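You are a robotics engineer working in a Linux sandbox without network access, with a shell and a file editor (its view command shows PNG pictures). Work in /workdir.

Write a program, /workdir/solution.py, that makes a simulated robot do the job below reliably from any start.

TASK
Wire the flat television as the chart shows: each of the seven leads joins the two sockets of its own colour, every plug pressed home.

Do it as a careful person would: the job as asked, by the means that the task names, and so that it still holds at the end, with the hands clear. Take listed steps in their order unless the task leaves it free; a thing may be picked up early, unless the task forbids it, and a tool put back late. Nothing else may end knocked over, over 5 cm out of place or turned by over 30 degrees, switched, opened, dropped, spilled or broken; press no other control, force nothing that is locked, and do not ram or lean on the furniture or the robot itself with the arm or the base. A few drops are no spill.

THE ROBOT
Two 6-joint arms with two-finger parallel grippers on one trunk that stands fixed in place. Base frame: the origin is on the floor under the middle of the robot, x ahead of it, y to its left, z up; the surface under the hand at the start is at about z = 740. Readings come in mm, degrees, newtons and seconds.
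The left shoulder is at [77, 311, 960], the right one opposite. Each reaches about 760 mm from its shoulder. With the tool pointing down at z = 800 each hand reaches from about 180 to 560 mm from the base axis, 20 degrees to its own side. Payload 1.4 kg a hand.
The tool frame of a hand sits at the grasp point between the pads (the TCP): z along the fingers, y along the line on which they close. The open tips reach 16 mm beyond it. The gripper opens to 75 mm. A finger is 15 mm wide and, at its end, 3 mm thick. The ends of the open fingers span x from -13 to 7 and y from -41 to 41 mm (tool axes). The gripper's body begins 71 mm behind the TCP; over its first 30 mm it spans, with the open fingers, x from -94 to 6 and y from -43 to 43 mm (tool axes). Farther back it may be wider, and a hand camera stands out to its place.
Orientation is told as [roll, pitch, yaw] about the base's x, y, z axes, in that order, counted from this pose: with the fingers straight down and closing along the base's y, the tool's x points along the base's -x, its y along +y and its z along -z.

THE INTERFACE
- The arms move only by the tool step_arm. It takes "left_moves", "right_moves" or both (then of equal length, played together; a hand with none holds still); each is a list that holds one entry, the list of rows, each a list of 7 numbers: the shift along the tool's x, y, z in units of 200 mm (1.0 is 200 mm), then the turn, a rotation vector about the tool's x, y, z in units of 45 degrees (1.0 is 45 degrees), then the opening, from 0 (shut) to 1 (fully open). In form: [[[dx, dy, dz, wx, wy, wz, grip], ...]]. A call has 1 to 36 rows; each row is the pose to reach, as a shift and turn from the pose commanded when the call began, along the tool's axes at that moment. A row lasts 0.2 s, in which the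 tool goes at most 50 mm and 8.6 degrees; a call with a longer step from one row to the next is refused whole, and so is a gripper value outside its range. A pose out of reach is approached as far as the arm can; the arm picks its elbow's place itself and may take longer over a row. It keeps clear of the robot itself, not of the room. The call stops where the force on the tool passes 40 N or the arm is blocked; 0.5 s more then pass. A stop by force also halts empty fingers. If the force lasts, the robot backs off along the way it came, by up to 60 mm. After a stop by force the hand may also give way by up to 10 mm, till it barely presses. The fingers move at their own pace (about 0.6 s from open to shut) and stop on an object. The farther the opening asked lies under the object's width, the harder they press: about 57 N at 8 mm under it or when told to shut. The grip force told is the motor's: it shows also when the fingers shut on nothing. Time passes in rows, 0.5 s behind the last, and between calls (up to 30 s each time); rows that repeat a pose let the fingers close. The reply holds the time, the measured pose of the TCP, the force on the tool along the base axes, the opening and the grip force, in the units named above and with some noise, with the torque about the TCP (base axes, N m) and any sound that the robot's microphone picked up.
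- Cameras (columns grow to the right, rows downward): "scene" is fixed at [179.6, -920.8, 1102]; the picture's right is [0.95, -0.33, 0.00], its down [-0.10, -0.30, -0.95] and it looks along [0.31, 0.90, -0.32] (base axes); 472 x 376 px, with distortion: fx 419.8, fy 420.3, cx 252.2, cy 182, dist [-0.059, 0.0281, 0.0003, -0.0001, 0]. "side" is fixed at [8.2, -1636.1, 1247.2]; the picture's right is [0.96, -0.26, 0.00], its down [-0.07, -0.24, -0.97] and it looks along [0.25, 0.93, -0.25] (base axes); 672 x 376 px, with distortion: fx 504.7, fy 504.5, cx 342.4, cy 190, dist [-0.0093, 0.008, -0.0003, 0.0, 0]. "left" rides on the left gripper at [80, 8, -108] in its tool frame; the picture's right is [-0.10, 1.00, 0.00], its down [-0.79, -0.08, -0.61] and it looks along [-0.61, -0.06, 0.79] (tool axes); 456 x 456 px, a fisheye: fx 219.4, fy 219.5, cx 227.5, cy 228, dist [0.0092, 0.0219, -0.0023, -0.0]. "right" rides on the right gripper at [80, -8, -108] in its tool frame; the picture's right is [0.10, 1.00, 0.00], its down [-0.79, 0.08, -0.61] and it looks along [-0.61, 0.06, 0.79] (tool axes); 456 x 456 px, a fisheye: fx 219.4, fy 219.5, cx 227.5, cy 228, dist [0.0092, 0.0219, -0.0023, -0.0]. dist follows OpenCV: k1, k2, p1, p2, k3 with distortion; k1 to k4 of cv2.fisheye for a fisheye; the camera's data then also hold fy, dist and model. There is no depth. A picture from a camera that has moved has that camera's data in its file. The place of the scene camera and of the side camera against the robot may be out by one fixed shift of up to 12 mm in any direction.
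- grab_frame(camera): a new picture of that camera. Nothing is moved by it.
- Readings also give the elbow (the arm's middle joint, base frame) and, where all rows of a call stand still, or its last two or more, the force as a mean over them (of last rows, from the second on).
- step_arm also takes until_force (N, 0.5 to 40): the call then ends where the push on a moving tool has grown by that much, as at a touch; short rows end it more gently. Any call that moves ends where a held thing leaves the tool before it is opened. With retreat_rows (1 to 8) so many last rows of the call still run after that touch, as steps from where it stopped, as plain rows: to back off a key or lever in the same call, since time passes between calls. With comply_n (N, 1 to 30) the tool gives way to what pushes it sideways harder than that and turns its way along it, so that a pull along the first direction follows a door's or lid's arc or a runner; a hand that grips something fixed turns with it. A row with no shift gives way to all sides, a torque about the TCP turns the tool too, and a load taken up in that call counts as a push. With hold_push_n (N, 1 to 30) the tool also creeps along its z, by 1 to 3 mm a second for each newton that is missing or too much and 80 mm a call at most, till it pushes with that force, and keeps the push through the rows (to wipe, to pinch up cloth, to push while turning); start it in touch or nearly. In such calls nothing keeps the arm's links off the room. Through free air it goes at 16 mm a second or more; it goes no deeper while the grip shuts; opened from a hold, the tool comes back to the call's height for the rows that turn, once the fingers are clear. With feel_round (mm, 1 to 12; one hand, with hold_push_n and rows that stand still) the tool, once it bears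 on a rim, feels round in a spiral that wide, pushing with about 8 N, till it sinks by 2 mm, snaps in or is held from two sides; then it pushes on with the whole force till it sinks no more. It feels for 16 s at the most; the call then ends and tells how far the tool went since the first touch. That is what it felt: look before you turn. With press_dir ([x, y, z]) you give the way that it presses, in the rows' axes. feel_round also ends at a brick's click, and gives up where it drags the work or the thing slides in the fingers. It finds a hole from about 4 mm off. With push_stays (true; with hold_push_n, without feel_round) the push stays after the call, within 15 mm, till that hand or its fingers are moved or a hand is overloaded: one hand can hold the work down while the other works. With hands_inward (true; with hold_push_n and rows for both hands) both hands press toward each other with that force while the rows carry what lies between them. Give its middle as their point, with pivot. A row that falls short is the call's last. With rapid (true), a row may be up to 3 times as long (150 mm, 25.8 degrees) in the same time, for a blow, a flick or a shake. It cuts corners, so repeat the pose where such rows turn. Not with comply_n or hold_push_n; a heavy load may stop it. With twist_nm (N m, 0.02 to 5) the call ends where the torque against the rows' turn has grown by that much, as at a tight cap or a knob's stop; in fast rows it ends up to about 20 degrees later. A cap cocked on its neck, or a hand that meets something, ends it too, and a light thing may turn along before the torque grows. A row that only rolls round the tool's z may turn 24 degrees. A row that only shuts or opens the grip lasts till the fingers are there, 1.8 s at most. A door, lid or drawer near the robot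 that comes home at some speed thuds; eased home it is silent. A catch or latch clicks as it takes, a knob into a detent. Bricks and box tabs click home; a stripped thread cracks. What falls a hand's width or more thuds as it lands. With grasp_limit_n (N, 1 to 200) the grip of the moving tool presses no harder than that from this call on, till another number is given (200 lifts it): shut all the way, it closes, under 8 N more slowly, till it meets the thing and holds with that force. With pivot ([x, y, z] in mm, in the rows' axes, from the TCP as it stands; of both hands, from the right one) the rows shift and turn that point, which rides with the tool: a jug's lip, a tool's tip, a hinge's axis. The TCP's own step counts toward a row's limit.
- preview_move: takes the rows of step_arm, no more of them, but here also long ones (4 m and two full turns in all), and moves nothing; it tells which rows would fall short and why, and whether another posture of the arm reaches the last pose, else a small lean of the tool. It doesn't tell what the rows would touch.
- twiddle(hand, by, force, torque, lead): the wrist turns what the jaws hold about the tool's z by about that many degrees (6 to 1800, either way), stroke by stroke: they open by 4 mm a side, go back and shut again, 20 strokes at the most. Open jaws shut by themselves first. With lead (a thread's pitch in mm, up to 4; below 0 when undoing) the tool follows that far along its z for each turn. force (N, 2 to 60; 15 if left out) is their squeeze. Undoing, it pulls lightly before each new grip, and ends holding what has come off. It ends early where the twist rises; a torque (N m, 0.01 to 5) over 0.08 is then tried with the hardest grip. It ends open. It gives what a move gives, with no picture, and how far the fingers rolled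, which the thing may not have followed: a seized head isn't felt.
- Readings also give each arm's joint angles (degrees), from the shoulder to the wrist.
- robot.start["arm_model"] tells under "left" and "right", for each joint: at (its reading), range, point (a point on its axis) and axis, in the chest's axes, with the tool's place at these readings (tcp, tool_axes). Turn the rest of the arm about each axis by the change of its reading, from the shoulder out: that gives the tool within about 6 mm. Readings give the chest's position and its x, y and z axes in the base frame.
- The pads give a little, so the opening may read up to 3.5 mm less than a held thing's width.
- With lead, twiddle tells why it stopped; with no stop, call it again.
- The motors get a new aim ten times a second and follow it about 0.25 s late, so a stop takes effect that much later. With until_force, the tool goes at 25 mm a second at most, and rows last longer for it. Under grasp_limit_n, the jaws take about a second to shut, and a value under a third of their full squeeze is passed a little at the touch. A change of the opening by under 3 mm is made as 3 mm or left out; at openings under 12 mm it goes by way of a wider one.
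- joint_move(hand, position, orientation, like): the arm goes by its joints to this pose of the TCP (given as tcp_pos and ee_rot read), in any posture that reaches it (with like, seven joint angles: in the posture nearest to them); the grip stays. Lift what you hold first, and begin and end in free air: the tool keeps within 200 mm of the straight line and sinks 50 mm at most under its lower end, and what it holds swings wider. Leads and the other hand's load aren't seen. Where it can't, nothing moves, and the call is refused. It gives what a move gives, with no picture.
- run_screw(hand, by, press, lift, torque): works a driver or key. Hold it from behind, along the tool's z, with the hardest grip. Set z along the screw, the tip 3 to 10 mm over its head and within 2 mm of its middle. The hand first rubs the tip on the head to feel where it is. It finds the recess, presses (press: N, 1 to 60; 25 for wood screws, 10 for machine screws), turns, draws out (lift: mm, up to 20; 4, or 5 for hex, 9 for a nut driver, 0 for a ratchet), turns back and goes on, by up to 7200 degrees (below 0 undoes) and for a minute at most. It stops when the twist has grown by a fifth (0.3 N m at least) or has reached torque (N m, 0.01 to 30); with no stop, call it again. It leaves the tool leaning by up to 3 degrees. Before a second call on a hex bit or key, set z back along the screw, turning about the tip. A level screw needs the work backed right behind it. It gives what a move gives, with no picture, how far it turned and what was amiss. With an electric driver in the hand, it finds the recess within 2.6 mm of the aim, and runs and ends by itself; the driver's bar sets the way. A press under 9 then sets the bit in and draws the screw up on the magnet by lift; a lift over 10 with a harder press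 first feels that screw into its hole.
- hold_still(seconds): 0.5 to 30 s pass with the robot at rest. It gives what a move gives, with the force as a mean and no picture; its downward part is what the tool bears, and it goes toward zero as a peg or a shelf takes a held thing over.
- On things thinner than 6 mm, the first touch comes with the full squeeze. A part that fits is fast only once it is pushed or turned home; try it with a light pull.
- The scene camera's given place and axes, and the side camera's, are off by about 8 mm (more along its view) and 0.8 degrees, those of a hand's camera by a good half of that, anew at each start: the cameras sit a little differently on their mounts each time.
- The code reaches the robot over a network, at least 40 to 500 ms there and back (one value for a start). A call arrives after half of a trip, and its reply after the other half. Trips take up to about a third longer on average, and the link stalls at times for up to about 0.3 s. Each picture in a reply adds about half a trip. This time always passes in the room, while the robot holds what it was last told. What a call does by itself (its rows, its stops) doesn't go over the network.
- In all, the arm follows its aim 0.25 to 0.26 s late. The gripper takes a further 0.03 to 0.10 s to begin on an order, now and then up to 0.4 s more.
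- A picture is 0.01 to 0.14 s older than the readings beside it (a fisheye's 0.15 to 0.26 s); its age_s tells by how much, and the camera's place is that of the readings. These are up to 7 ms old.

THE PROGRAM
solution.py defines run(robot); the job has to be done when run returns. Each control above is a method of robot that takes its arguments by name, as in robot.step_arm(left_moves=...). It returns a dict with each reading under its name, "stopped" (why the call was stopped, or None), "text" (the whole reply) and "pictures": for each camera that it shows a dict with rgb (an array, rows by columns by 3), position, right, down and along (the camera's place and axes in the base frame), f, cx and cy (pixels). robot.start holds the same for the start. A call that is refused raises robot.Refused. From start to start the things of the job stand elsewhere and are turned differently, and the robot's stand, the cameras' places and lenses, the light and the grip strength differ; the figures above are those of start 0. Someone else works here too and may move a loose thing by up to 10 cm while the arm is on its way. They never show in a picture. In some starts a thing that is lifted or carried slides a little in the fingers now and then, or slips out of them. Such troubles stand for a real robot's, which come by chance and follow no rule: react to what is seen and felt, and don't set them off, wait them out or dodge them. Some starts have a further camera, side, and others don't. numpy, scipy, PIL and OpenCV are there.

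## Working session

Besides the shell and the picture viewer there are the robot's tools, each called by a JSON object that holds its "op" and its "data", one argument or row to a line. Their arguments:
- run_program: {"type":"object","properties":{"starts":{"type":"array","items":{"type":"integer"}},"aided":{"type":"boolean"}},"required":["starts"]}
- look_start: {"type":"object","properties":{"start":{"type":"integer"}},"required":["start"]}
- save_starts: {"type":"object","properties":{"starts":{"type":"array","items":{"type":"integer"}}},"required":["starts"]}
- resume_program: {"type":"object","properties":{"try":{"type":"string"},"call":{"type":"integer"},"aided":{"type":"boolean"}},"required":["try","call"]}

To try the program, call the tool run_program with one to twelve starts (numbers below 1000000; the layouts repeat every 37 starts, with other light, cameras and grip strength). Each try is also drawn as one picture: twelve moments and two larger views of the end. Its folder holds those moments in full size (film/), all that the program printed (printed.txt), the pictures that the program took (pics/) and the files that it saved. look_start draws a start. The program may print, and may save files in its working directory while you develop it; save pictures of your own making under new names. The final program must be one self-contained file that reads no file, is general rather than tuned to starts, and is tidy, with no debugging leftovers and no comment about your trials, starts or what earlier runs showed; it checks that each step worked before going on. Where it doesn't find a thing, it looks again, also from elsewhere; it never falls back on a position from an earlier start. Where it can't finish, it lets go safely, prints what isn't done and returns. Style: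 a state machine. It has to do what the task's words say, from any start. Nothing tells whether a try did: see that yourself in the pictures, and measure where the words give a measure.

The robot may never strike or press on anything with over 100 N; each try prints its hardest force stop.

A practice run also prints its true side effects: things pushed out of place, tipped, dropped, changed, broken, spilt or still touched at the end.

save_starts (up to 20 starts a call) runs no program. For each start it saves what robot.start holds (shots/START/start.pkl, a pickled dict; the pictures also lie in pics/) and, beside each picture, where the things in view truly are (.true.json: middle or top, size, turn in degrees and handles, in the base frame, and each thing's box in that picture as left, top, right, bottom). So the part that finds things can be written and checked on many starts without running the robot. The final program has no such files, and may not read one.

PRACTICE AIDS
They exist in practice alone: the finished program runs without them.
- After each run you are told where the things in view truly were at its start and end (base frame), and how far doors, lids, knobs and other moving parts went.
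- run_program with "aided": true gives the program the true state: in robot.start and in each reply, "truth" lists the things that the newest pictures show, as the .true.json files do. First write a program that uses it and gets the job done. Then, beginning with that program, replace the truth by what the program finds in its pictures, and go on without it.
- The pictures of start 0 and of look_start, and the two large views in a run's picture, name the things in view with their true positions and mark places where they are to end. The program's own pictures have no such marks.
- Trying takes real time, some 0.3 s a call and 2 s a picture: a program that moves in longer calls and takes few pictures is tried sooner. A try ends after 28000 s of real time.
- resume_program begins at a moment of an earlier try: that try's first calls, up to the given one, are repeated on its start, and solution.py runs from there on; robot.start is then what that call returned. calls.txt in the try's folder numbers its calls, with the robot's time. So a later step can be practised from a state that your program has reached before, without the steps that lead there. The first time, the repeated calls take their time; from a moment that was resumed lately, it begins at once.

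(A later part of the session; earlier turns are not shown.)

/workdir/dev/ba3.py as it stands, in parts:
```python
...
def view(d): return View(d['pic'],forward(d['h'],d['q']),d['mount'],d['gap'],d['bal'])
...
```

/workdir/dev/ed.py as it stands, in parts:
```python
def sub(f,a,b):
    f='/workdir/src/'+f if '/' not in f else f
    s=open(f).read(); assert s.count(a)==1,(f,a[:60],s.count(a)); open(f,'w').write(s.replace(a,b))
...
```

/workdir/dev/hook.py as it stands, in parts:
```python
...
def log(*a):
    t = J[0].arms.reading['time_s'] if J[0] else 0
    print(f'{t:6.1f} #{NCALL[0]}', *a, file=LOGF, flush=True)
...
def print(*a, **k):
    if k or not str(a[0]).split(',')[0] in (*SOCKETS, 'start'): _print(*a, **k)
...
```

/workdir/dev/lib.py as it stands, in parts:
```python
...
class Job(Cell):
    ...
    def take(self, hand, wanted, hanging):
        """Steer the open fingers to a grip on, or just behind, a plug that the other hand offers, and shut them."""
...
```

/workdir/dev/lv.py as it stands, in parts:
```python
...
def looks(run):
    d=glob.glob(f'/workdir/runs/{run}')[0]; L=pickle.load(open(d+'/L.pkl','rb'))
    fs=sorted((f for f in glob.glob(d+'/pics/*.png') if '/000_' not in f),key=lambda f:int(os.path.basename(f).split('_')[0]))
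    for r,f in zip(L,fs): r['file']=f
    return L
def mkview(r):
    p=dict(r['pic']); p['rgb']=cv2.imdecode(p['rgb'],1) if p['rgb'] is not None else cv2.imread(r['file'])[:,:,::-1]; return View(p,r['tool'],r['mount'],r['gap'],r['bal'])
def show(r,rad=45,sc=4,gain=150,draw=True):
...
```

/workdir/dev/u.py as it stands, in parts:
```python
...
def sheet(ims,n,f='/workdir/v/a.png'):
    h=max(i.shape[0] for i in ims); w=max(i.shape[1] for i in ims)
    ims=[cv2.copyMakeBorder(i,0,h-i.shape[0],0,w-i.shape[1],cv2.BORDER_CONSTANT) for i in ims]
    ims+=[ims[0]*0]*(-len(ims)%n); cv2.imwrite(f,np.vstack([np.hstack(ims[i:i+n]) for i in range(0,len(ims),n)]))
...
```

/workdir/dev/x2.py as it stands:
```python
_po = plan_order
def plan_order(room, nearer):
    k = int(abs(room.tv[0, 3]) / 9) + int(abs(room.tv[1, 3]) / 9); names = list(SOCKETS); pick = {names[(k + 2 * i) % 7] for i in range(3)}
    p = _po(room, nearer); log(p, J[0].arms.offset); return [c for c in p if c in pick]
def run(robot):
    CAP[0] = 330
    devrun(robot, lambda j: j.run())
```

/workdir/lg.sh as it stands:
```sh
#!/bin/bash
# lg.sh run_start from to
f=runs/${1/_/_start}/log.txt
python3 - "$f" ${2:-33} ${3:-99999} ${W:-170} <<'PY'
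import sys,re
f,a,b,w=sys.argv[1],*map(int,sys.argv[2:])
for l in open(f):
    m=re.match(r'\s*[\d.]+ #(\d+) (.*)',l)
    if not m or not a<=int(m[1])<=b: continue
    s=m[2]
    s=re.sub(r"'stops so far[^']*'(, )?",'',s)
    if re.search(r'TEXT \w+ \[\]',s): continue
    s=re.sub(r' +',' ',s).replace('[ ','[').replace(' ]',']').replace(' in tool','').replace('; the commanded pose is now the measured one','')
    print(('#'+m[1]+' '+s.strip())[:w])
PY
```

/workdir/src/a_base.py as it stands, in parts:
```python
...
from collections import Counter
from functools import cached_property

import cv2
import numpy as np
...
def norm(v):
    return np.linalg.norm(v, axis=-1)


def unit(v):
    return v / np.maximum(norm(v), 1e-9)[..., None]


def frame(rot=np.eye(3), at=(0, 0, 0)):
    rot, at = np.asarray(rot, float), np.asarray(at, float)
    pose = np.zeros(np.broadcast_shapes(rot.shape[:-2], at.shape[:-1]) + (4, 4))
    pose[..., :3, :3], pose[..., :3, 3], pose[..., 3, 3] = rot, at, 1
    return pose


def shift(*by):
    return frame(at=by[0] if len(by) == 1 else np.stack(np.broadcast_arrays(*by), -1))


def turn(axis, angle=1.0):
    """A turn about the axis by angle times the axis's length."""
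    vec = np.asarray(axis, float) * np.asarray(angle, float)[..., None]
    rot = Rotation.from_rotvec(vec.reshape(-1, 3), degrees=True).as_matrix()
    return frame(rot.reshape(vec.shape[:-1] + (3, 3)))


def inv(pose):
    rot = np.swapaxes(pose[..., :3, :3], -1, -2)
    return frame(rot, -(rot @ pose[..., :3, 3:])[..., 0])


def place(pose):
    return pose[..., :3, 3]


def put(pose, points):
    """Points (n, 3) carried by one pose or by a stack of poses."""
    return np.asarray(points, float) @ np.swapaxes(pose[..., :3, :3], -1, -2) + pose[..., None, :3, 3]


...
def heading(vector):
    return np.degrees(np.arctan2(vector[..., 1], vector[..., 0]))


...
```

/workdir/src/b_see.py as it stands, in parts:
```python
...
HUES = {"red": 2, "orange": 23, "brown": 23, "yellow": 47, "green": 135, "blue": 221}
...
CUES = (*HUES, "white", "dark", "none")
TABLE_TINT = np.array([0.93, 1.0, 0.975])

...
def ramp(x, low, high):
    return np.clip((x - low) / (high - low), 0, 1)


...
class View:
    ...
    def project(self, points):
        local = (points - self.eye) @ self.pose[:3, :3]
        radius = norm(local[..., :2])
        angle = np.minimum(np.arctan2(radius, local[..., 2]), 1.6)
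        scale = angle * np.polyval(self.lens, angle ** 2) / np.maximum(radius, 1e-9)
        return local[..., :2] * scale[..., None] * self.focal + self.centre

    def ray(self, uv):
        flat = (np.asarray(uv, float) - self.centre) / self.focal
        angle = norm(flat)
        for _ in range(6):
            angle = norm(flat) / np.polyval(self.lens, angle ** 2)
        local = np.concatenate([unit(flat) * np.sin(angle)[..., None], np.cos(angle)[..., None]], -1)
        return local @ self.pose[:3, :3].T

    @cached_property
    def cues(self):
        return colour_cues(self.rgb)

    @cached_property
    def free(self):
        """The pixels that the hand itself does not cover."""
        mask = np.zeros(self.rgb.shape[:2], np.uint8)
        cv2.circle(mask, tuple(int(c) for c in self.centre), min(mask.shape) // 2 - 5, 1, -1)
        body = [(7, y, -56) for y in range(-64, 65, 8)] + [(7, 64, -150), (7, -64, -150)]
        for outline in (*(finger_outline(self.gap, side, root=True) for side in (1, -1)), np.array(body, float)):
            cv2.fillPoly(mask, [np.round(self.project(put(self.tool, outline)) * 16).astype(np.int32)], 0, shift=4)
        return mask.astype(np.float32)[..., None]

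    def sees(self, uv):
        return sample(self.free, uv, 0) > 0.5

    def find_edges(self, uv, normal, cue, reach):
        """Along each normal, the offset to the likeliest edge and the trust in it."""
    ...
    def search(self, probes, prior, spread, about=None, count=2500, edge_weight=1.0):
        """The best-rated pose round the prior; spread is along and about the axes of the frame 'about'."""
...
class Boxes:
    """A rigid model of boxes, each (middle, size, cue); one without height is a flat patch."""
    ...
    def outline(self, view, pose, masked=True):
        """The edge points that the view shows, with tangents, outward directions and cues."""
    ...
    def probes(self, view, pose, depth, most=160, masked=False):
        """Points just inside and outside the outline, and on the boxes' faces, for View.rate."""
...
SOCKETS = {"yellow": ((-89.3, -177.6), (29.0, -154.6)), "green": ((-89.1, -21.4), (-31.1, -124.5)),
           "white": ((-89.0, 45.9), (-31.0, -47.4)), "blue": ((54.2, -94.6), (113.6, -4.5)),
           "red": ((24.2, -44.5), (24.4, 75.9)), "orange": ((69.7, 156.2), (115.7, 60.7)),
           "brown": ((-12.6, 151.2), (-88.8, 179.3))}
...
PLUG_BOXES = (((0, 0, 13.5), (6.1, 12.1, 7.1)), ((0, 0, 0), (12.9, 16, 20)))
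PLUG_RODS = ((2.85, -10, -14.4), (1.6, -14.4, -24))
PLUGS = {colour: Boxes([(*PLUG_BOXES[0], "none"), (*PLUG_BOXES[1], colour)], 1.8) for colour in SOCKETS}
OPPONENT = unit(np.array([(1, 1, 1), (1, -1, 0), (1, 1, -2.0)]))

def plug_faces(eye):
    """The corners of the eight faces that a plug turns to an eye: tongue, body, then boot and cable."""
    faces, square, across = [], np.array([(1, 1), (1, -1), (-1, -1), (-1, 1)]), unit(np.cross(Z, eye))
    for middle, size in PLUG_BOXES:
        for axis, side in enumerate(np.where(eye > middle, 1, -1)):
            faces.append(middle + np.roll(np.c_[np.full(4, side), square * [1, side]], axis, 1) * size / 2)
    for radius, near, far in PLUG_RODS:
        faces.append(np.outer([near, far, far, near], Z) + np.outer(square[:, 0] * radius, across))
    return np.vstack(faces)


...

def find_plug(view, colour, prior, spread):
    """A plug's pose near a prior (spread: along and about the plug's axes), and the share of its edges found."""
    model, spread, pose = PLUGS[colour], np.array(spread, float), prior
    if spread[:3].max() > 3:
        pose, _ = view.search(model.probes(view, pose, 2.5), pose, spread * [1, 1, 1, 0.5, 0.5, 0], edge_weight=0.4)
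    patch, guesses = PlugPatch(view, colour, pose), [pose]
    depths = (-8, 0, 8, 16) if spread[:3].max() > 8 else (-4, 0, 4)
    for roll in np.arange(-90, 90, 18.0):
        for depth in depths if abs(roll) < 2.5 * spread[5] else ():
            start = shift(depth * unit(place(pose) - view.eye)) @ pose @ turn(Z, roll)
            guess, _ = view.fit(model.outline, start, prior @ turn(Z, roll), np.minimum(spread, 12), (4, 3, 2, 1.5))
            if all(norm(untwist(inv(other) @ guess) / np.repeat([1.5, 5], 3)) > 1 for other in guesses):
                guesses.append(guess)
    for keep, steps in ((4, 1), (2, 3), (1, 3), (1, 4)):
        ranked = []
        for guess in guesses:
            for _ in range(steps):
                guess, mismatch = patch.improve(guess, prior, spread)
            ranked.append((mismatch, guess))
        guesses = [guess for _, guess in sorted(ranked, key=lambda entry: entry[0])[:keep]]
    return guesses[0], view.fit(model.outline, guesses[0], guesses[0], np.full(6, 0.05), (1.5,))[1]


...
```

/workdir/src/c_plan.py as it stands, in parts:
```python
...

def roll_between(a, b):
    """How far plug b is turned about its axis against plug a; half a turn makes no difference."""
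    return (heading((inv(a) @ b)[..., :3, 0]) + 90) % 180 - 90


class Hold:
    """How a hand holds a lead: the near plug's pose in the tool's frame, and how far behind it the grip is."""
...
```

View /workdir/v/a.png

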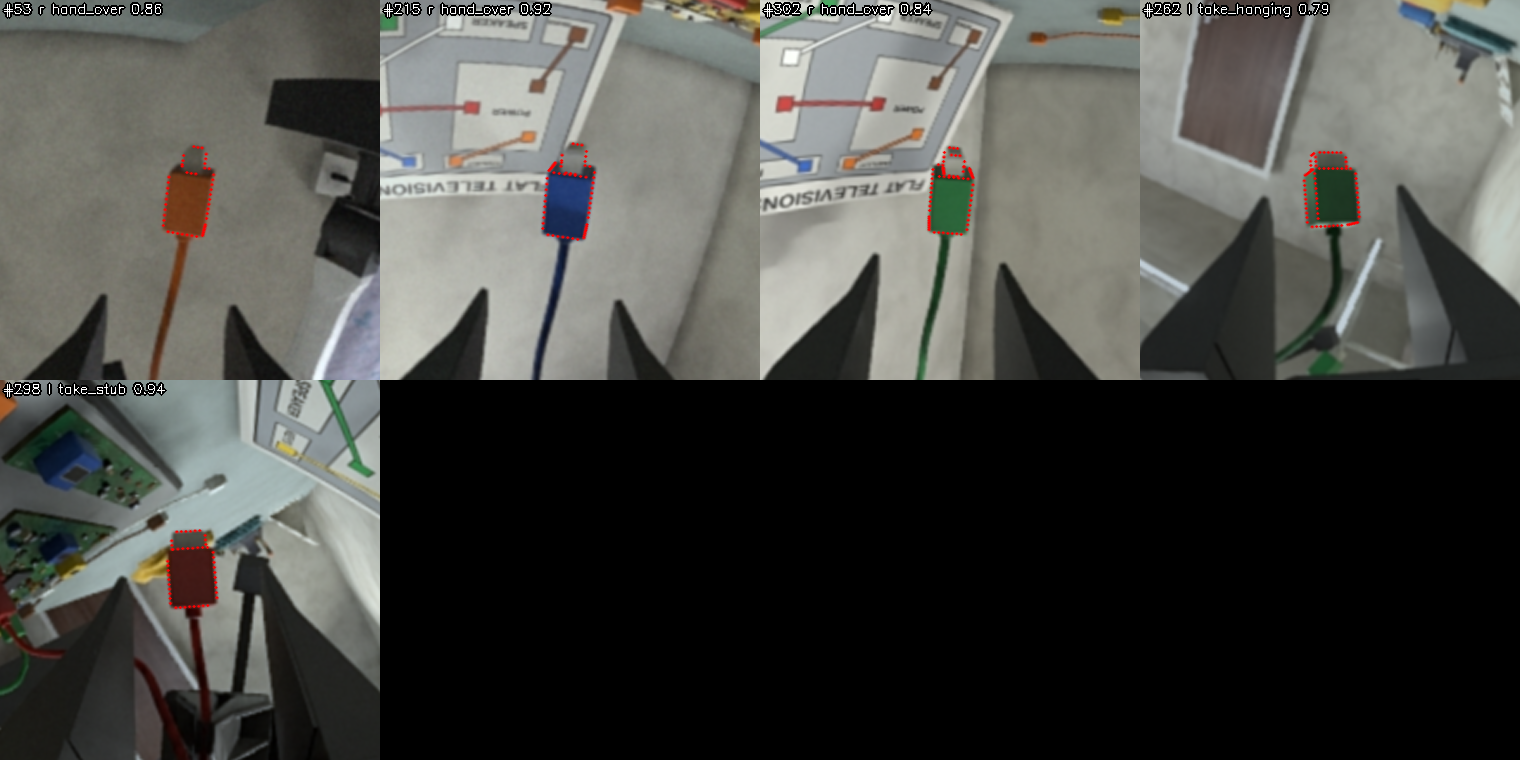

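```bash
cd /workdir && for a in 4:54 12:216 12:55 1:303 8:70 0:54 5:150 3:65; do s=${a%:*}; n=${a#*:}; echo "$a $(sed -n "$((n-1)),$((n+1))p" runs/024_start$s/calls.txt | tr '\n' ' ')"; done; W=200 ./lg.sh 024_4 50 58; W=200 ./lg.sh 024_12 196 217 | grep -v opt
```

```text
4:54 53 124.3 s grab_frame 54 126.0 s step_arm 55 127.5 s step_arm 
12:216 215 406.6 s grab_frame 216 408.2 s step_arm 217 409.4 s step_arm 
12:55 54 124.1 s grab_frame 55 125.4 s step_arm 56 125.5 s grab_frame 
1:303 302 575.4 s grab_frame 303 577.3 s step_arm 304 579.0 s step_arm 
8:70 69 148.0 s grab_frame 70 149.6 s step_arm 71 150.6 s step_arm 
0:54 53 137.9 s grab_frame 54 139.9 s step_arm 55 141.2 s step_arm 
5:150 149 334.0 s grab_frame 150 335.8 s step_arm 151 336.9 s step_arm 
3:65 64 147.8 s grab_frame 65 149.3 s step_arm 66 150.4 s step_arm 
#51 plug r 0.72 [45.7 0.1 24.7] 91 77 d [-0.4 1.1 -0. -0.6 -0.2 -0.6] err [-1.7 8.3 1.3]
#53 plug r 0.86 [47.2 2.4 10.4] 91 80 d [-1.1 0.1 0.4 -0.1 0.3 3.] err [-1.6 7.8 0.9]
#54 grip right 0 gap 11.0 z [357.9 50.8 940.4]
#55 grip right 48.0 gap 48.0 z [358.2 50.2 940.7]
#56 SETBACK the grip did not close well
#56 RECOVER orange {'left': (56, -90, -90)}
#57 HAND_OVER orange [('left', ('orange', 1), 0, False), ('left', ('orange', 0), -90, False)] {'left': (56, -90, -90)}
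#57 opt 6 0.01 [3.5 -1.6 21.8 -4.6 -0.3 6.7] 0.3
#196 grip left 0 gap 1.8 z [478.5 350.2 754.4]
#199 plug l 0.93 [54.4 0.5 30.1] 63 -82 d [0.4 10.8 15.2 -13.8 3. 8.] err [-9.3 6.1 -2.9]
#199 HAND_OVER blue [('left', ('blue', 0), -90, False), ('left', ('blue', 1), -90, False)] {'left': (58, 90, -82)}
#200 TEXT step_arm ['heard: thud',]
#202 plug r 0.84 [64.5 7.3 93.7] 93 -40 d [-2.7 -9.9 19.2 -3.4 -1. 50.1] err [-8.4 11.5 -1.5]
#204 plug r 0.85 [35.8 -10.8 56.8] 91 -38 d [2.4 -2.2 -2.9 0.8 -0.8 1.2] err [-5.3 9.3 1.4]
#207 plug r 0.86 [48.2 -7.4 89.3] 88 89 d [1.1 -9.1 15.6 1. 0.7 -2.6] err [-7.6 6.7 -0.3]
#209 plug r 0.93 [35. -0.7 58.1] 88 88 d [2.9 -1.4 -2.7 0.2 -0.4 0.3] err [-4.9 5. 2.4]
#211 plug r 0.88 [44.4 -3.7 38.3] 91 87 d [1.2 2.8 1.9 0.1 0.1 0.6] err [-6.7 2.5 0.6]
#213 plug r 0.89 [43.3 -0.8 25.5] 90 82 d [0.4 -0.7 -0.9 0.2 0.2 -0.] err [-5.9 2.5 0.5]
#215 plug r 0.92 [44.4 2.1 10.4] 90 82 d [-1.2 0.3 -0.3 0.1 0.3 -0.2] err [-6.7 2.4 0.8]
#216 grip right 0 gap 5.5 z [395.8 53.8 919.3]
#217 grip right 48.0 gap 48.2 z [395.9 53.7 919.4]
```

```bash
cd /workdir && W=140 ./lg.sh 024_0 235 266 | grep -v opt; W=140 ./lg.sh 024_5 32 50 | grep -v opt; R=228 S=380 python dev/lv.py 024_0:236-252 024_5:33-47 && echo ok
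```

```text
#235 FETCH white [('right', ('white', 0), 90, False), ('right', ('white', 1), 90, False)] {}
#243 lead white 0.64 [329.4 39.8 770.5] [397.8 137. 770.5]
#246 lead white 0.95 [319.6 53.1 770.5] [336.2 142.5 770.5]
#248 push [-0. -0. -7.] F [0.8 -0.5 8.]
#249 grip left 0 gap 0.0 z [335.6 99.8 785.7]
#252 grip left 20 gap 20.0 z [333.3 101.3 797.8]
#252 SETBACK the cable is not well between the fingers
#252 RECOVER white {}
#253 FETCH white [('right', ('white', 0), 90, False), ('right', ('white', 1), 90, False)] {}
#255 lead white 0.31 [281.7 -100.3 744.] [338.8 128.7 744.]
#255 lead white 0.89 [293. -108.9 770.5] [334.5 120.7 770.5]
#258 lead white 0.78 [338.6 127.5 770.5] [316.6 39.2 770.5]
#260 push [-0. -0. -7.] F [2.2 3.9 10.9]
#261 grip right 0 gap 0.0 z [333.8 82.8 786.9]
#264 grip right 20 gap 20.0 z [321.8 81.4 787.]
#264 SETBACK the cable is not well between the fingers
#264 RECOVER white {}
#265 FETCH white [('right', ('white', 0), 90, False), ('right', ('white', 1), 90, False)] {}
#32 lead white 0.3 [767.5 487.2 744.] [620.2 301.3 744.]
#32 lead brown 0.51 [529.4 -244.5 744.] [316.8 -204.7 744.]
#32 ['blue', 'green', 'white', 'yellow', 'red', 'orange', 'brown'] {'left': array([-0.9, 0.1, 0.4, 2.2, 0.5, -2.4]), 'right': array([2.3, -0
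#32 FETCH white [('left', ('white', 1), -90, False), ('left', ('white', 0), -90, False)] {}
#34 lead white 0.94 [206.4 -171.9 744.] [443.3 -163.9 744.]
#37 lead white 0.88 [210.1 -170.7 744.] [300.7 -163.5 744.]
#39 push [-0. -0. -7.] F [-0.2 0.4 4.8]
#40 grip right 0 gap 1.7 z [255.7 -168.7 754.5]
#43 plug r 0.99 [43.1 5.2 18.4] 79 39 d [5.2 1.1 1.4 -1.6 13.6 -49.6] err
#43 TAKE_HANGING white [('left', ('white', 1), -90, False), ('left', ('white', 0), -90, False)] {'right': (44, 90, 39)}
#46 plug l 0.72 [-7.1 17.4 94.] 48 -24 d [-18.5 -12.4 -2.5 4.2 -0.3 65.7] err
#48 plug l 0.40 [3.4 -5.1 73.3] 61 52 d [-1. -5.3 16.6 2.9 13.9 74.8] err
#48 plug l 0.31 [15.7 -15.6 59.2] 28 48 d [20.4 -7.4 16.5 22.5 -2.8 -105.8] err
#48 SETBACK the plug is not where it should be
#48 RECOVER white {'right': (44, 90, 39)}
#49 HAND_OVER white [('right', ('white', 0), 90, False), ('right', ('white', 1), 90, False)] {'right': (44, 90, 39)}
ok
```

View /workdir/v/a.png

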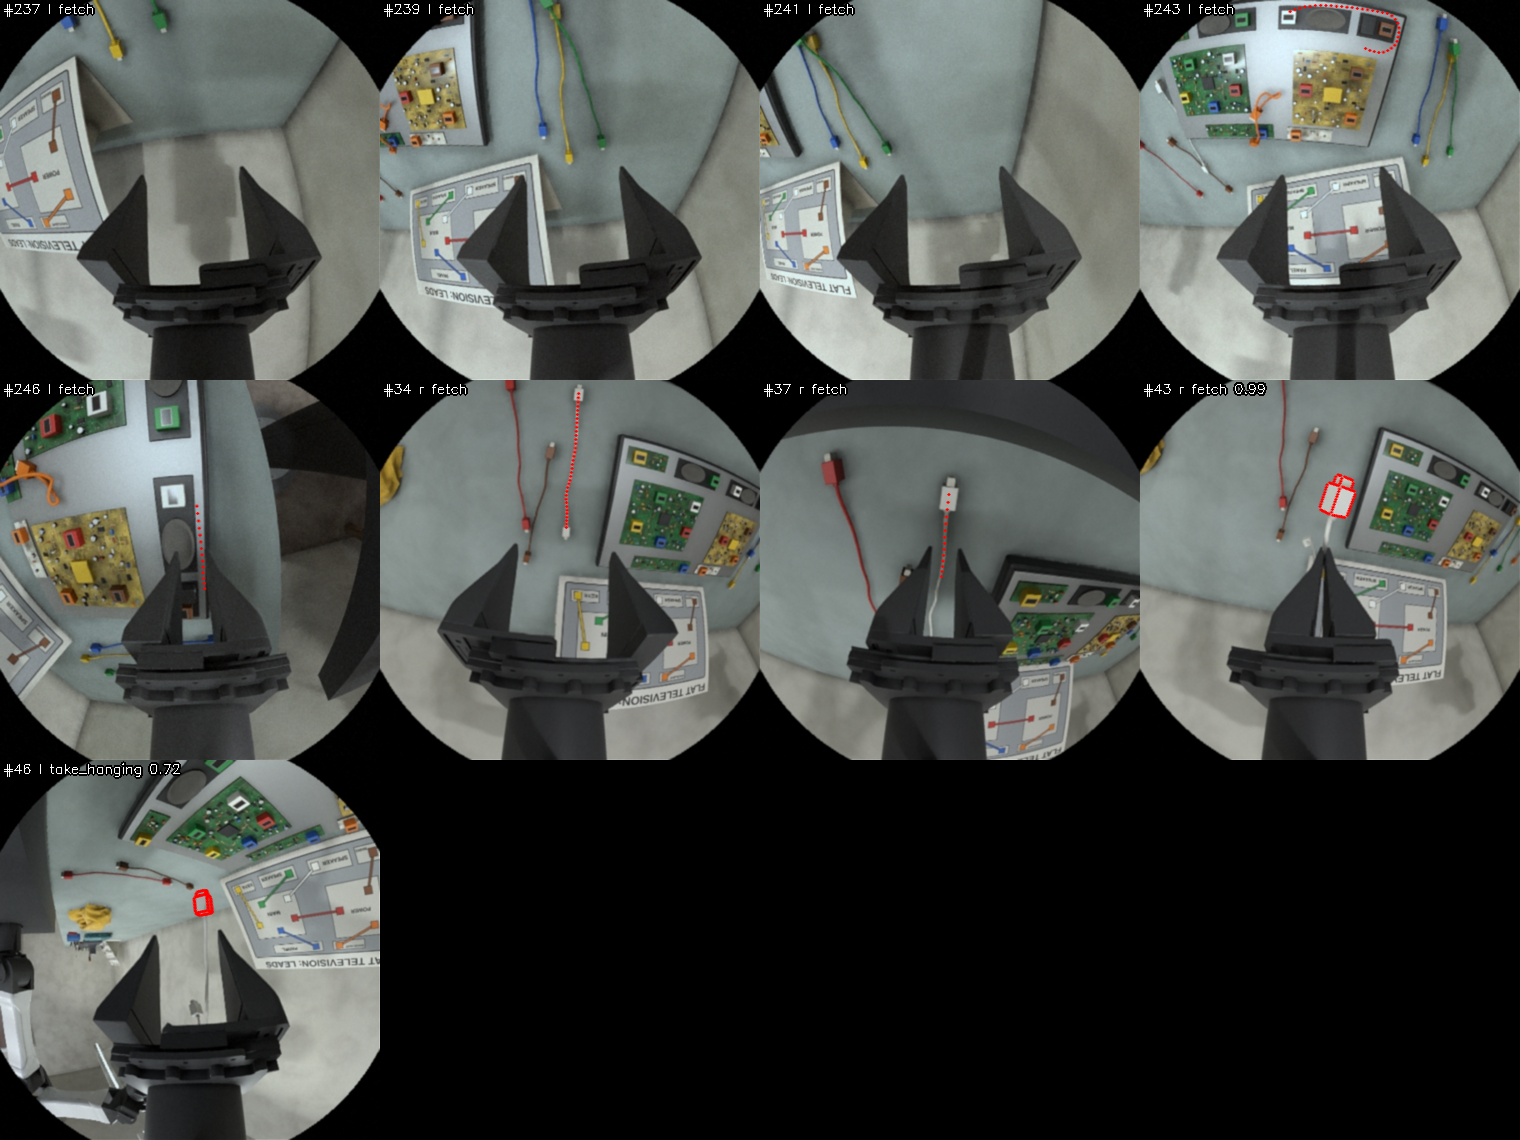

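```bash
cd /workdir && RAW=1 N=6 R=60 S=250 python dev/lv.py 024_5:46-64 024_4:212-222,248-253 024_11:45-54 024_7:293-301 && echo ok
```

```text
ok
```

View /workdir/v/a.png

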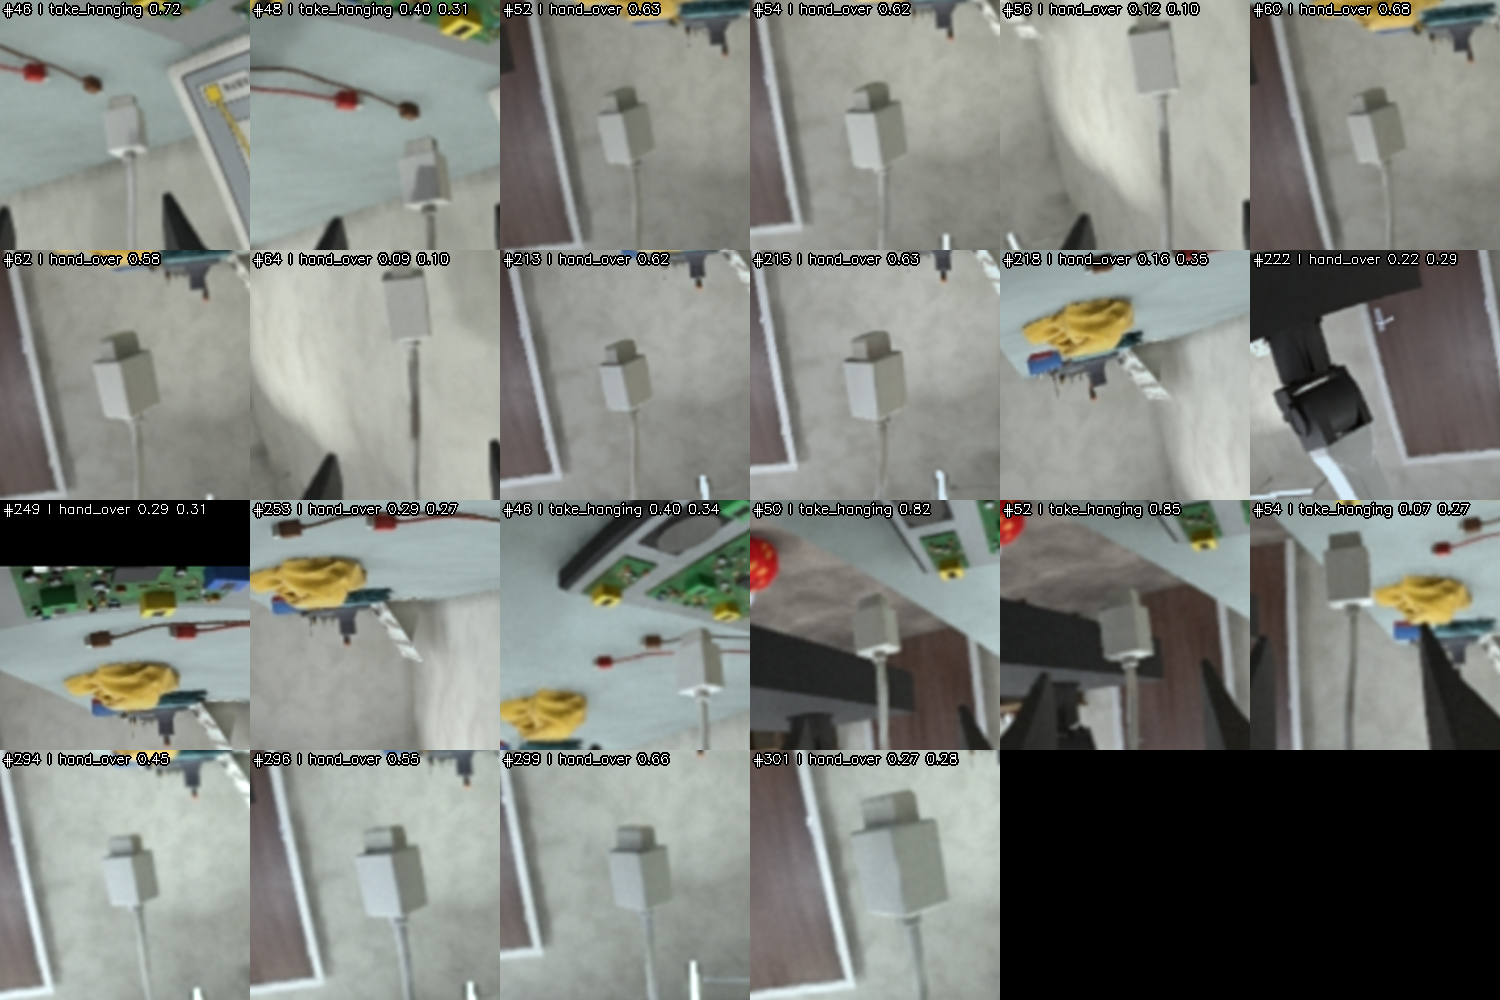

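```bash
cd /workdir && cp -r src dev/src_024 && cat dev/ed.py dev/u.py && cat > dev/e1.py <<'EOF'
from ed import *
sub('b_see.py','''    @cached_property
    def free(self):''','''    @cached_property
    def grain(self):
        """For each of the GRAINS, how well edges run that way at each pixel (-1 to 1), however faint they are."""
        image = np.log(self.rgb + 0.15)
        slope = cv2.Sobel(image, cv2.CV_32F, 0, 1, scale=1 / 8) - 1j * cv2.Sobel(image, cv2.CV_32F, 1, 0, scale=1 / 8)
        doubled = np.square(slope).sum(-1) / (np.square(np.abs(slope)).sum(-1) + 0.012 ** 2)
        maps = (doubled[..., None] * np.exp(-2j * np.pi * np.arange(GRAINS) / GRAINS)).real.astype(np.float32)
        return cv2.GaussianBlur(maps, (0, 0), 0.9)

    @cached_property
    def free(self):''')
sub('b_see.py','TABLE_TINT =','GRAINS = 12\nTABLE_TINT =')
sub('b_see.py','''PLUGS = {colour: Boxes([(*PLUG_BOXES[0], "none"), (*PLUG_BOXES[1], colour)], 1.8) for colour in SOCKETS}''',
'''PLUGS = {colour: Boxes([(*PLUG_BOXES[0], "none"), (*PLUG_BOXES[1], colour if colour in HUES else "none")], 1.8)
         for colour in SOCKETS}
PLUG_SKETCH = Boxes([(*box, "dark") for box in (*PLUG_BOXES, ((0, 0, -18), (3, 3, 16)))], 3.5)''')
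sub('b_see.py','''def find_plug(view, colour, prior, spread):
    """A plug's pose near a prior (spread: along and about the plug's axes), and the share of its edges found."""
    model, spread, pose = PLUGS[colour], np.array(spread, float), prior
    if spread[:3].max() > 3:
        pose, _ = view.search(model.probes(view, pose, 2.5), pose, spread * [1, 1, 1, 0.5, 0.5, 0], edge_weight=0.4)
''','''def spaced(spread, step, most=np.inf):
    count = int(min(1.7 * spread, most) / step + 0.5)
    return step * np.arange(-count, count + 1)


def scan_plug(view, colour, prior, spread):
    """Slide sketches of the plug, of many sizes and turns, over the picture; returns the best one's pose."""
    distance, way = norm(place(prior) - view.eye), unit(place(prior) - view.eye)
    width, middle = spread[:3].max(), view.project(place(prior))
    scale = width * view.focal[0] / distance
    slides = np.stack(np.meshgrid(*[np.round(spaced(1.5 * scale, 2))] * 2), -1).reshape(-1, 2).astype(int)
    if colour in HUES:
        tint = view.cues[..., CUES.index(colour)]
    else:
        tint = -view.cues[..., :len(HUES)].max(-1) - ramp(view.cues[..., CUES.index("dark")], 0.7, 1)
    pad = np.abs(slides).max()
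    maps = np.pad(np.dstack([view.grain, tint]) * view.free, ((pad, pad), (pad, pad), (0, 0))).transpose(2, 0, 1).copy()
    inside = np.array([(x, y, z) for x in (-4, 4) for y in (-5, 5) for z in (-7, -2, 2, 7)], float)
    best = -np.inf, prior
    for roll, depth, tilt in product(spaced(spread[5], 26, 85), spaced(width, 0.1 * distance), spaced(spread[3:5].max(), 9)):
        pose = shift(place(prior) + depth * way) @ turn(way, tilt) @ frame(prior[:3, :3]) @ turn(Z, roll)
        points, tangent, _, _ = PLUG_SKETCH.outline(view, pose, False)
        uv = view.project(put(pose, np.vstack([points, inside])))
        grain = np.round(heading(view.project(put(pose, points + tangent)) - uv[:len(points)]) * GRAINS / 180) % GRAINS
        u, v = np.clip(uv + 0.5, 0, np.array(view.rgb.shape[1::-1]) - 1).astype(int).T + pad
        spots = np.ravel_multi_index((np.r_[grain, [GRAINS] * len(inside)].astype(int), v, u), maps.shape)
        values = maps.take(spots[:, None] + slides @ [1, maps.shape[2]])
        score = (values[:len(points)].mean(0) + 0.6 * values[len(points):].mean(0) - 0.01 * np.square(norm(slides) / scale)
                 - 0.01 * np.square([roll / spread[5], depth / width, tilt / spread[3:5].max()]).sum())
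        if score.max() > best[0]:
            best = score.max(), frame(pose[:3, :3], view.eye + (distance + depth) * view.ray(middle + slides[score.argmax()]))
    return best[1]


def find_plug(view, colour, prior, spread):
    """A plug's pose near a prior (spread: along and about the plug's axes), and the share of its edges found."""
    model, spread, pose = PLUGS[colour], np.array(spread, float), prior
    if spread[:3].max() > 3:
        pose = scan_plug(view, colour, prior, spread)
        pose = pose @ turn(Z, roll_between(pose, prior))
''')
sub('a_base.py','from functools import cached_property\n','from functools import cached_property\nfrom itertools import product\n')
sub('c_plan.py','''def roll_between(a, b):
    """How far plug b is turned about its axis against plug a; half a turn makes no difference."""
    return (heading((inv(a) @ b)[..., :3, 0]) + 90) % 180 - 90


''','')
sub('b_see.py','def plug_faces(eye):','''def roll_between(a, b):
    """How far plug b is turned about its axis against plug a; half a turn makes no difference."""
    return (heading((inv(a) @ b)[..., :3, 0]) + 90) % 180 - 90


def plug_faces(eye):''')
EOF
cd dev && python e1.py && cd .. && ./build.sh dev/x2.py && cat > dev/t6.py <<'EOF'
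from lv import *
import time
from multiprocessing import Pool
def one(r):
    f=[f for f in r['fits'] if f[0]=='plug'][0]; v=mkview(r); t=time.time()
    pose,fo=find_plug(v,f[1],f[2],f[3]); t=time.time()-t
    old=[f for f in r['fits'] if f[0]=='plug'][-1]
    return pose,fo,t,old
if __name__=='__main__':
    R=[]
    for run in sys.argv[2:]:
        for d in sorted(glob.glob(f'/workdir/runs/{run}')):
            for r in looks(os.path.basename(d)):
                f=[f for f in r['fits'] if f[0]=='plug']
                if f and f[0][3][:3].max()>3 and (r['colour']=='white')==(sys.argv[1]=='w'): r['run']=os.path.basename(d); r['truth']=None; R.append(r)
    res=Pool(os.cpu_count()).map(one,R); ims=[]; same=0
    for r,(pose,fo,t,old) in zip(R,res):
        v=mkview(r); dpx=norm(v.project(place(pose))-v.project(place(old[4])))
        if sys.argv[1]=='w' or dpx>3 or abs(roll_between(pose,old[4]))>20:
            r=dict(r); r['fits']=[('plug',r['colour'],0,0,pose,fo)]+([old] if sys.argv[1]!='w' else []); r['state']=r['run'][9:]; r['h']=' '; ims.append(show(r,36,2.5))
        else: same+=1
    print(len(R),'same',same,'time',np.mean([x[2] for x in res]),np.max([x[2] for x in res]))
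    sheet(ims[:48],8)
EOF
nproc; cd dev && OMP_NUM_THREADS=1 python t6.py w '024_start*'
```

```text
def sub(f,a,b):
    f='/workdir/src/'+f if '/' not in f else f
    s=open(f).read(); assert s.count(a)==1,(f,a[:60],s.count(a)); open(f,'w').write(s.replace(a,b))
def between(f,a,b,new):
    f='/workdir/src/'+f if '/' not in f else f
    s=open(f).read(); assert s.count(a)==1,(f,a[:60],s.count(a)); i=s.index(a); j=s.index(b,i) if b else len(s); open(f,'w').write(s[:i]+new+s[j:])
import sys,pickle,json,glob,os,time; sys.path.insert(0,'/workdir/dev')
from lib import *
np.set_printoptions(precision=2,suppress=True,linewidth=220)
def tool_of(r,h): return frame(Rotation.from_euler('xyz',r[h+'_ee_rot'],degrees=True).as_matrix(),r[h+'_tcp_pos'])@DOWN
def cam_of(p):
    u,_,v=np.linalg.svd(np.array([p['right'],p['down'],p['along']],float).T); return frame(u@v,p['position'])
def start(s): return pickle.load(open(f'/workdir/shots/{s}/start.pkl','rb'))
def nominal(h):
    s=SIDE[h]; u,_,v=np.linalg.svd(np.array([[-.0975*s,.995,0],[-.787,-.077*s,-.612],[-.609,-.06*s,.791]]).T); return frame(u@v,[80,8*s,-108])
def crop(v,c,r,sc,pts=(),gain=150):
    M=np.array([[sc,0,-(c[0]-r)*sc],[0,sc,-(c[1]-r)*sc]],float); im=cv2.warpAffine(v.rgb,M,(int(2*r*sc),)*2,flags=cv2.INTER_CUBIC)
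    im=np.clip(im*gain,0,255).astype(np.uint8)[:,:,::-1].copy()
    for uv,col in pts:
        for p in np.atleast_2d(uv)@M[:,:2].T+M[:,2]: cv2.circle(im,(int(p[0]*16),int(p[1]*16)),14,col,-1,cv2.LINE_AA,4)
    return im
def label(im,t):
    for i,l in enumerate(str(t).split('\n')):
        cv2.putText(im,l,(3,13+14*i),0,.45,(0,0,0),3); cv2.putText(im,l,(3,13+14*i),0,.45,(255,255,255),1)
    return im
def sheet(ims,n,f='/workdir/v/a.png'):
    h=max(i.shape[0] for i in ims); w=max(i.shape[1] for i in ims)
    ims=[cv2.copyMakeBorder(i,0,h-i.shape[0],0,w-i.shape[1],cv2.BORDER_CONSTANT) for i in ims]
    ims+=[ims[0]*0]*(-len(ims)%n); cv2.imwrite(f,np.vstack([np.hstack(ims[i:i+n]) for i in range(0,len(ims),n)]))
def loadpic(f):
    f=f.replace('.png',''); d=json.load(open(f+'.json')); d['rgb']=cv2.imread(f+'.png')[:,:,::-1].copy(); return d
def table_colour(p,tool,h):
    v=View(p,tool,nominal(h),75,np.ones(3)); px=v.rgb[v.free[...,0]>0]; r=px[:,0]/(px[:,1]+1); b=px[:,2]/(px[:,1]+1)
    px=px[(r>.85)&(r<1.1)&(b>.83)&(b<1.08)]; px=px[px[:,1]>np.percentile(px[:,1],60)]; return np.median(px,0)/TABLE_TINT
_m={}
def startview(s,h):
    st=start(s); p=st['pictures'][h]; t=tool_of(st,h); bal=table_colour(p,t,h)
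    m,f=calibrate_mount(View(p,t,nominal(h),75,bal),nominal(h)); _m[s,h]=m,bal,f
    return View(p,t,m,75,bal)
def runview(f,s,h,gap=75):
    if (s,h) not in _m: startview(s,h)
    m,bal,_=_m[s,h]; p=loadpic(f); return View(p,cam_of(p)@inv(nominal(h)),m,gap,bal)
2
71 same 0 time 0.6812477783418037 0.9421932697296143
```

View /workdir/v/a.png

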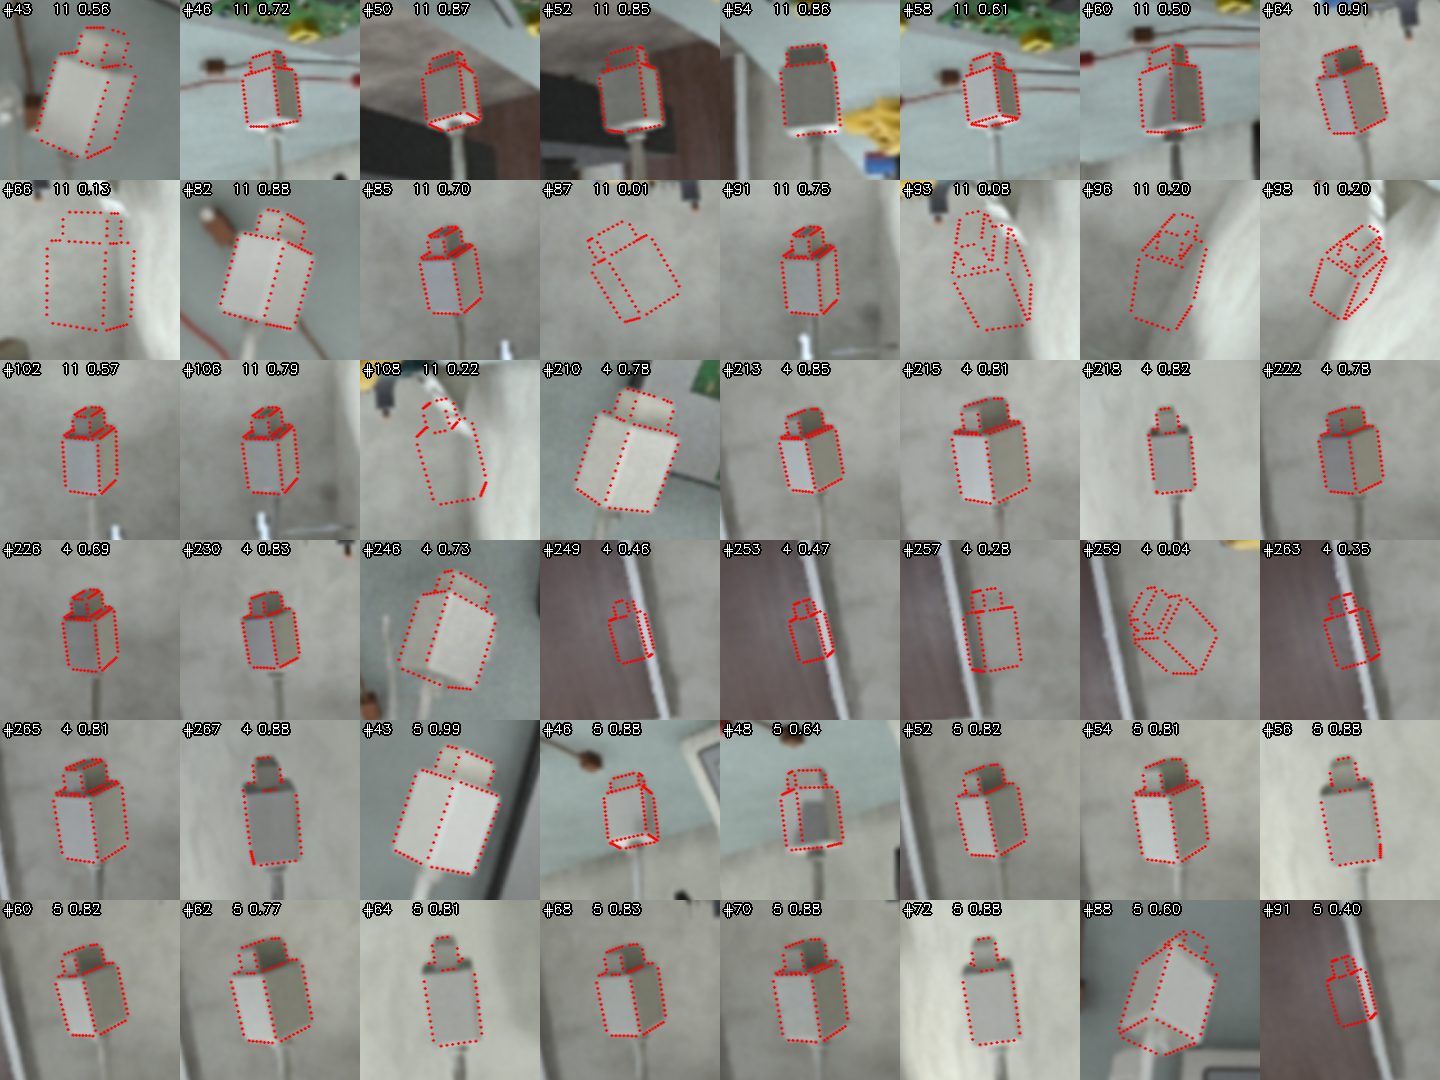

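```bash
cd /workdir && cat > dev/e1.py <<'EOF'
from ed import *
sub('b_see.py','''returns the best one's pose."""''','''returns the best one's pose and score."""''')
sub('b_see.py','''slides[score.argmax()]))
    return best[1]''','''slides[score.argmax()]))
    return best[::-1]''')
sub('b_see.py','''        pose = scan_plug(view, colour, prior, spread)
''','''        pose, score = scan_plug(view, colour, prior, spread)
''')
EOF
cd dev && python e1.py && cd .. && ./build.sh dev/x2.py && cat > dev/t7.py <<'EOF'
from lv import *
from multiprocessing import Pool
def one(r):
    f=[f for f in r['fits'] if f[0]=='plug'][0]; v=mkview(r); out=[]
    for sp in (f[3],np.array([30,30,30,25,25,60.])):
        t=time.time(); p,s=scan_plug(v,f[1],f[2],sp); out+=[s,norm(v.project(place(p))-v.project(place(f[2]))),time.time()-t]
    return out
if __name__=='__main__':
    R=[]
    for run in ('024_start11','024_start4','024_start5'):
        for r in looks(run):
            f=[f for f in r['fits'] if f[0]=='plug']
            if f and f[0][3][:3].max()>3 and r['colour']=='white': r['run']=run; r['truth']=None; R.append(r)
    print(' | '.join(f"{r['run'][9:]}#{r['n']} {o[0]:.2f} {o[1]:.0f} w{o[3]:.2f} {o[4]:.0f}" for r,o in zip(R,Pool(2).map(one,R))), one(R[1]))
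EOF
cd dev && export OMP_NUM_THREADS=1 && python t7.py && python t6.py c '024_start[137]' '024_start1[24]'
```

```text
11#43 0.58 8 w0.59 8 | 11#46 0.42 10 w0.42 10 | 11#50 0.47 6 w0.47 6 | 11#52 0.47 6 w0.47 6 | 11#54 0.63 4 w0.66 6 | 11#58 0.38 11 w0.39 11 | 11#60 0.51 2 w0.51 2 | 11#64 0.51 20 w0.52 20 | 11#66 0.31 22 w0.45 88 | 11#82 0.64 8 w0.65 8 | 11#85 0.39 37 w0.41 37 | 11#87 0.13 30 w0.34 71 | 11#91 0.37 34 w0.41 75 | 11#93 0.19 31 w0.40 58 | 11#96 0.32 34 w0.36 83 | 11#98 0.24 31 w0.37 86 | 11#102 0.40 30 w0.44 53 | 11#106 0.40 32 w0.42 32 | 11#108 0.25 31 w0.41 80 | 4#210 0.51 11 w0.52 11 | 4#213 0.41 17 w0.42 17 | 4#215 0.57 2 w0.57 2 | 4#218 0.56 4 w0.56 4 | 4#222 0.54 13 w0.54 13 | 4#226 0.38 28 w0.42 41 | 4#230 0.51 10 w0.51 10 | 4#246 0.43 7 w0.45 7 | 4#249 0.37 45 w0.41 45 | 4#253 0.34 53 w0.39 53 | 4#257 0.35 37 w0.38 61 | 4#259 0.20 22 w0.39 82 | 4#263 0.37 35 w0.40 40 | 4#265 0.41 4 w0.42 48 | 4#267 0.64 6 w0.64 6 | 5#43 0.60 8 w0.62 8 | 5#46 0.38 21 w0.39 21 | 5#48 0.49 3 w0.49 3 | 5#52 0.42 19 w0.46 15 | 5#54 0.59 3 w0.59 3 | 5#56 0.67 2 w0.67 2 | 5#60 0.50 16 w0.51 16 | 5#62 0.56 3 w0.56 3 | 5#64 0.57 4 w0.57 4 | 5#68 0.49 8 w0.49 8 | 5#70 0.60 4 w0.60 4 | 5#72 0.60 3 w0.60 3 | 5#88 0.37 14 w0.44 54 | 5#91 0.39 50 w0.44 50 | 5#93 0.57 3 w0.58 3 | 5#95 0.58 3 w0.58 3 | 5#99 0.37 51 w0.41 51 | 5#101 0.52 2 w0.54 2 | 5#104 0.48 14 w0.50 14 | 5#106 0.24 37 w0.40 37 | 5#108 0.22 7 w0.57 51 | 5#112 0.42 50 w0.46 50 | 5#114 0.63 4 w0.63 4 | 5#117 0.40 21 w0.43 17 [np.float64(0.42133021509745233), np.float64(10.19803902718595), 0.1881728172302246, np.float64(0.4231895725678682), np.float64(10.19803902718595), 0.5252957344055176]
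260 same 232 time 0.48755689951089715 1.04636549949646
```

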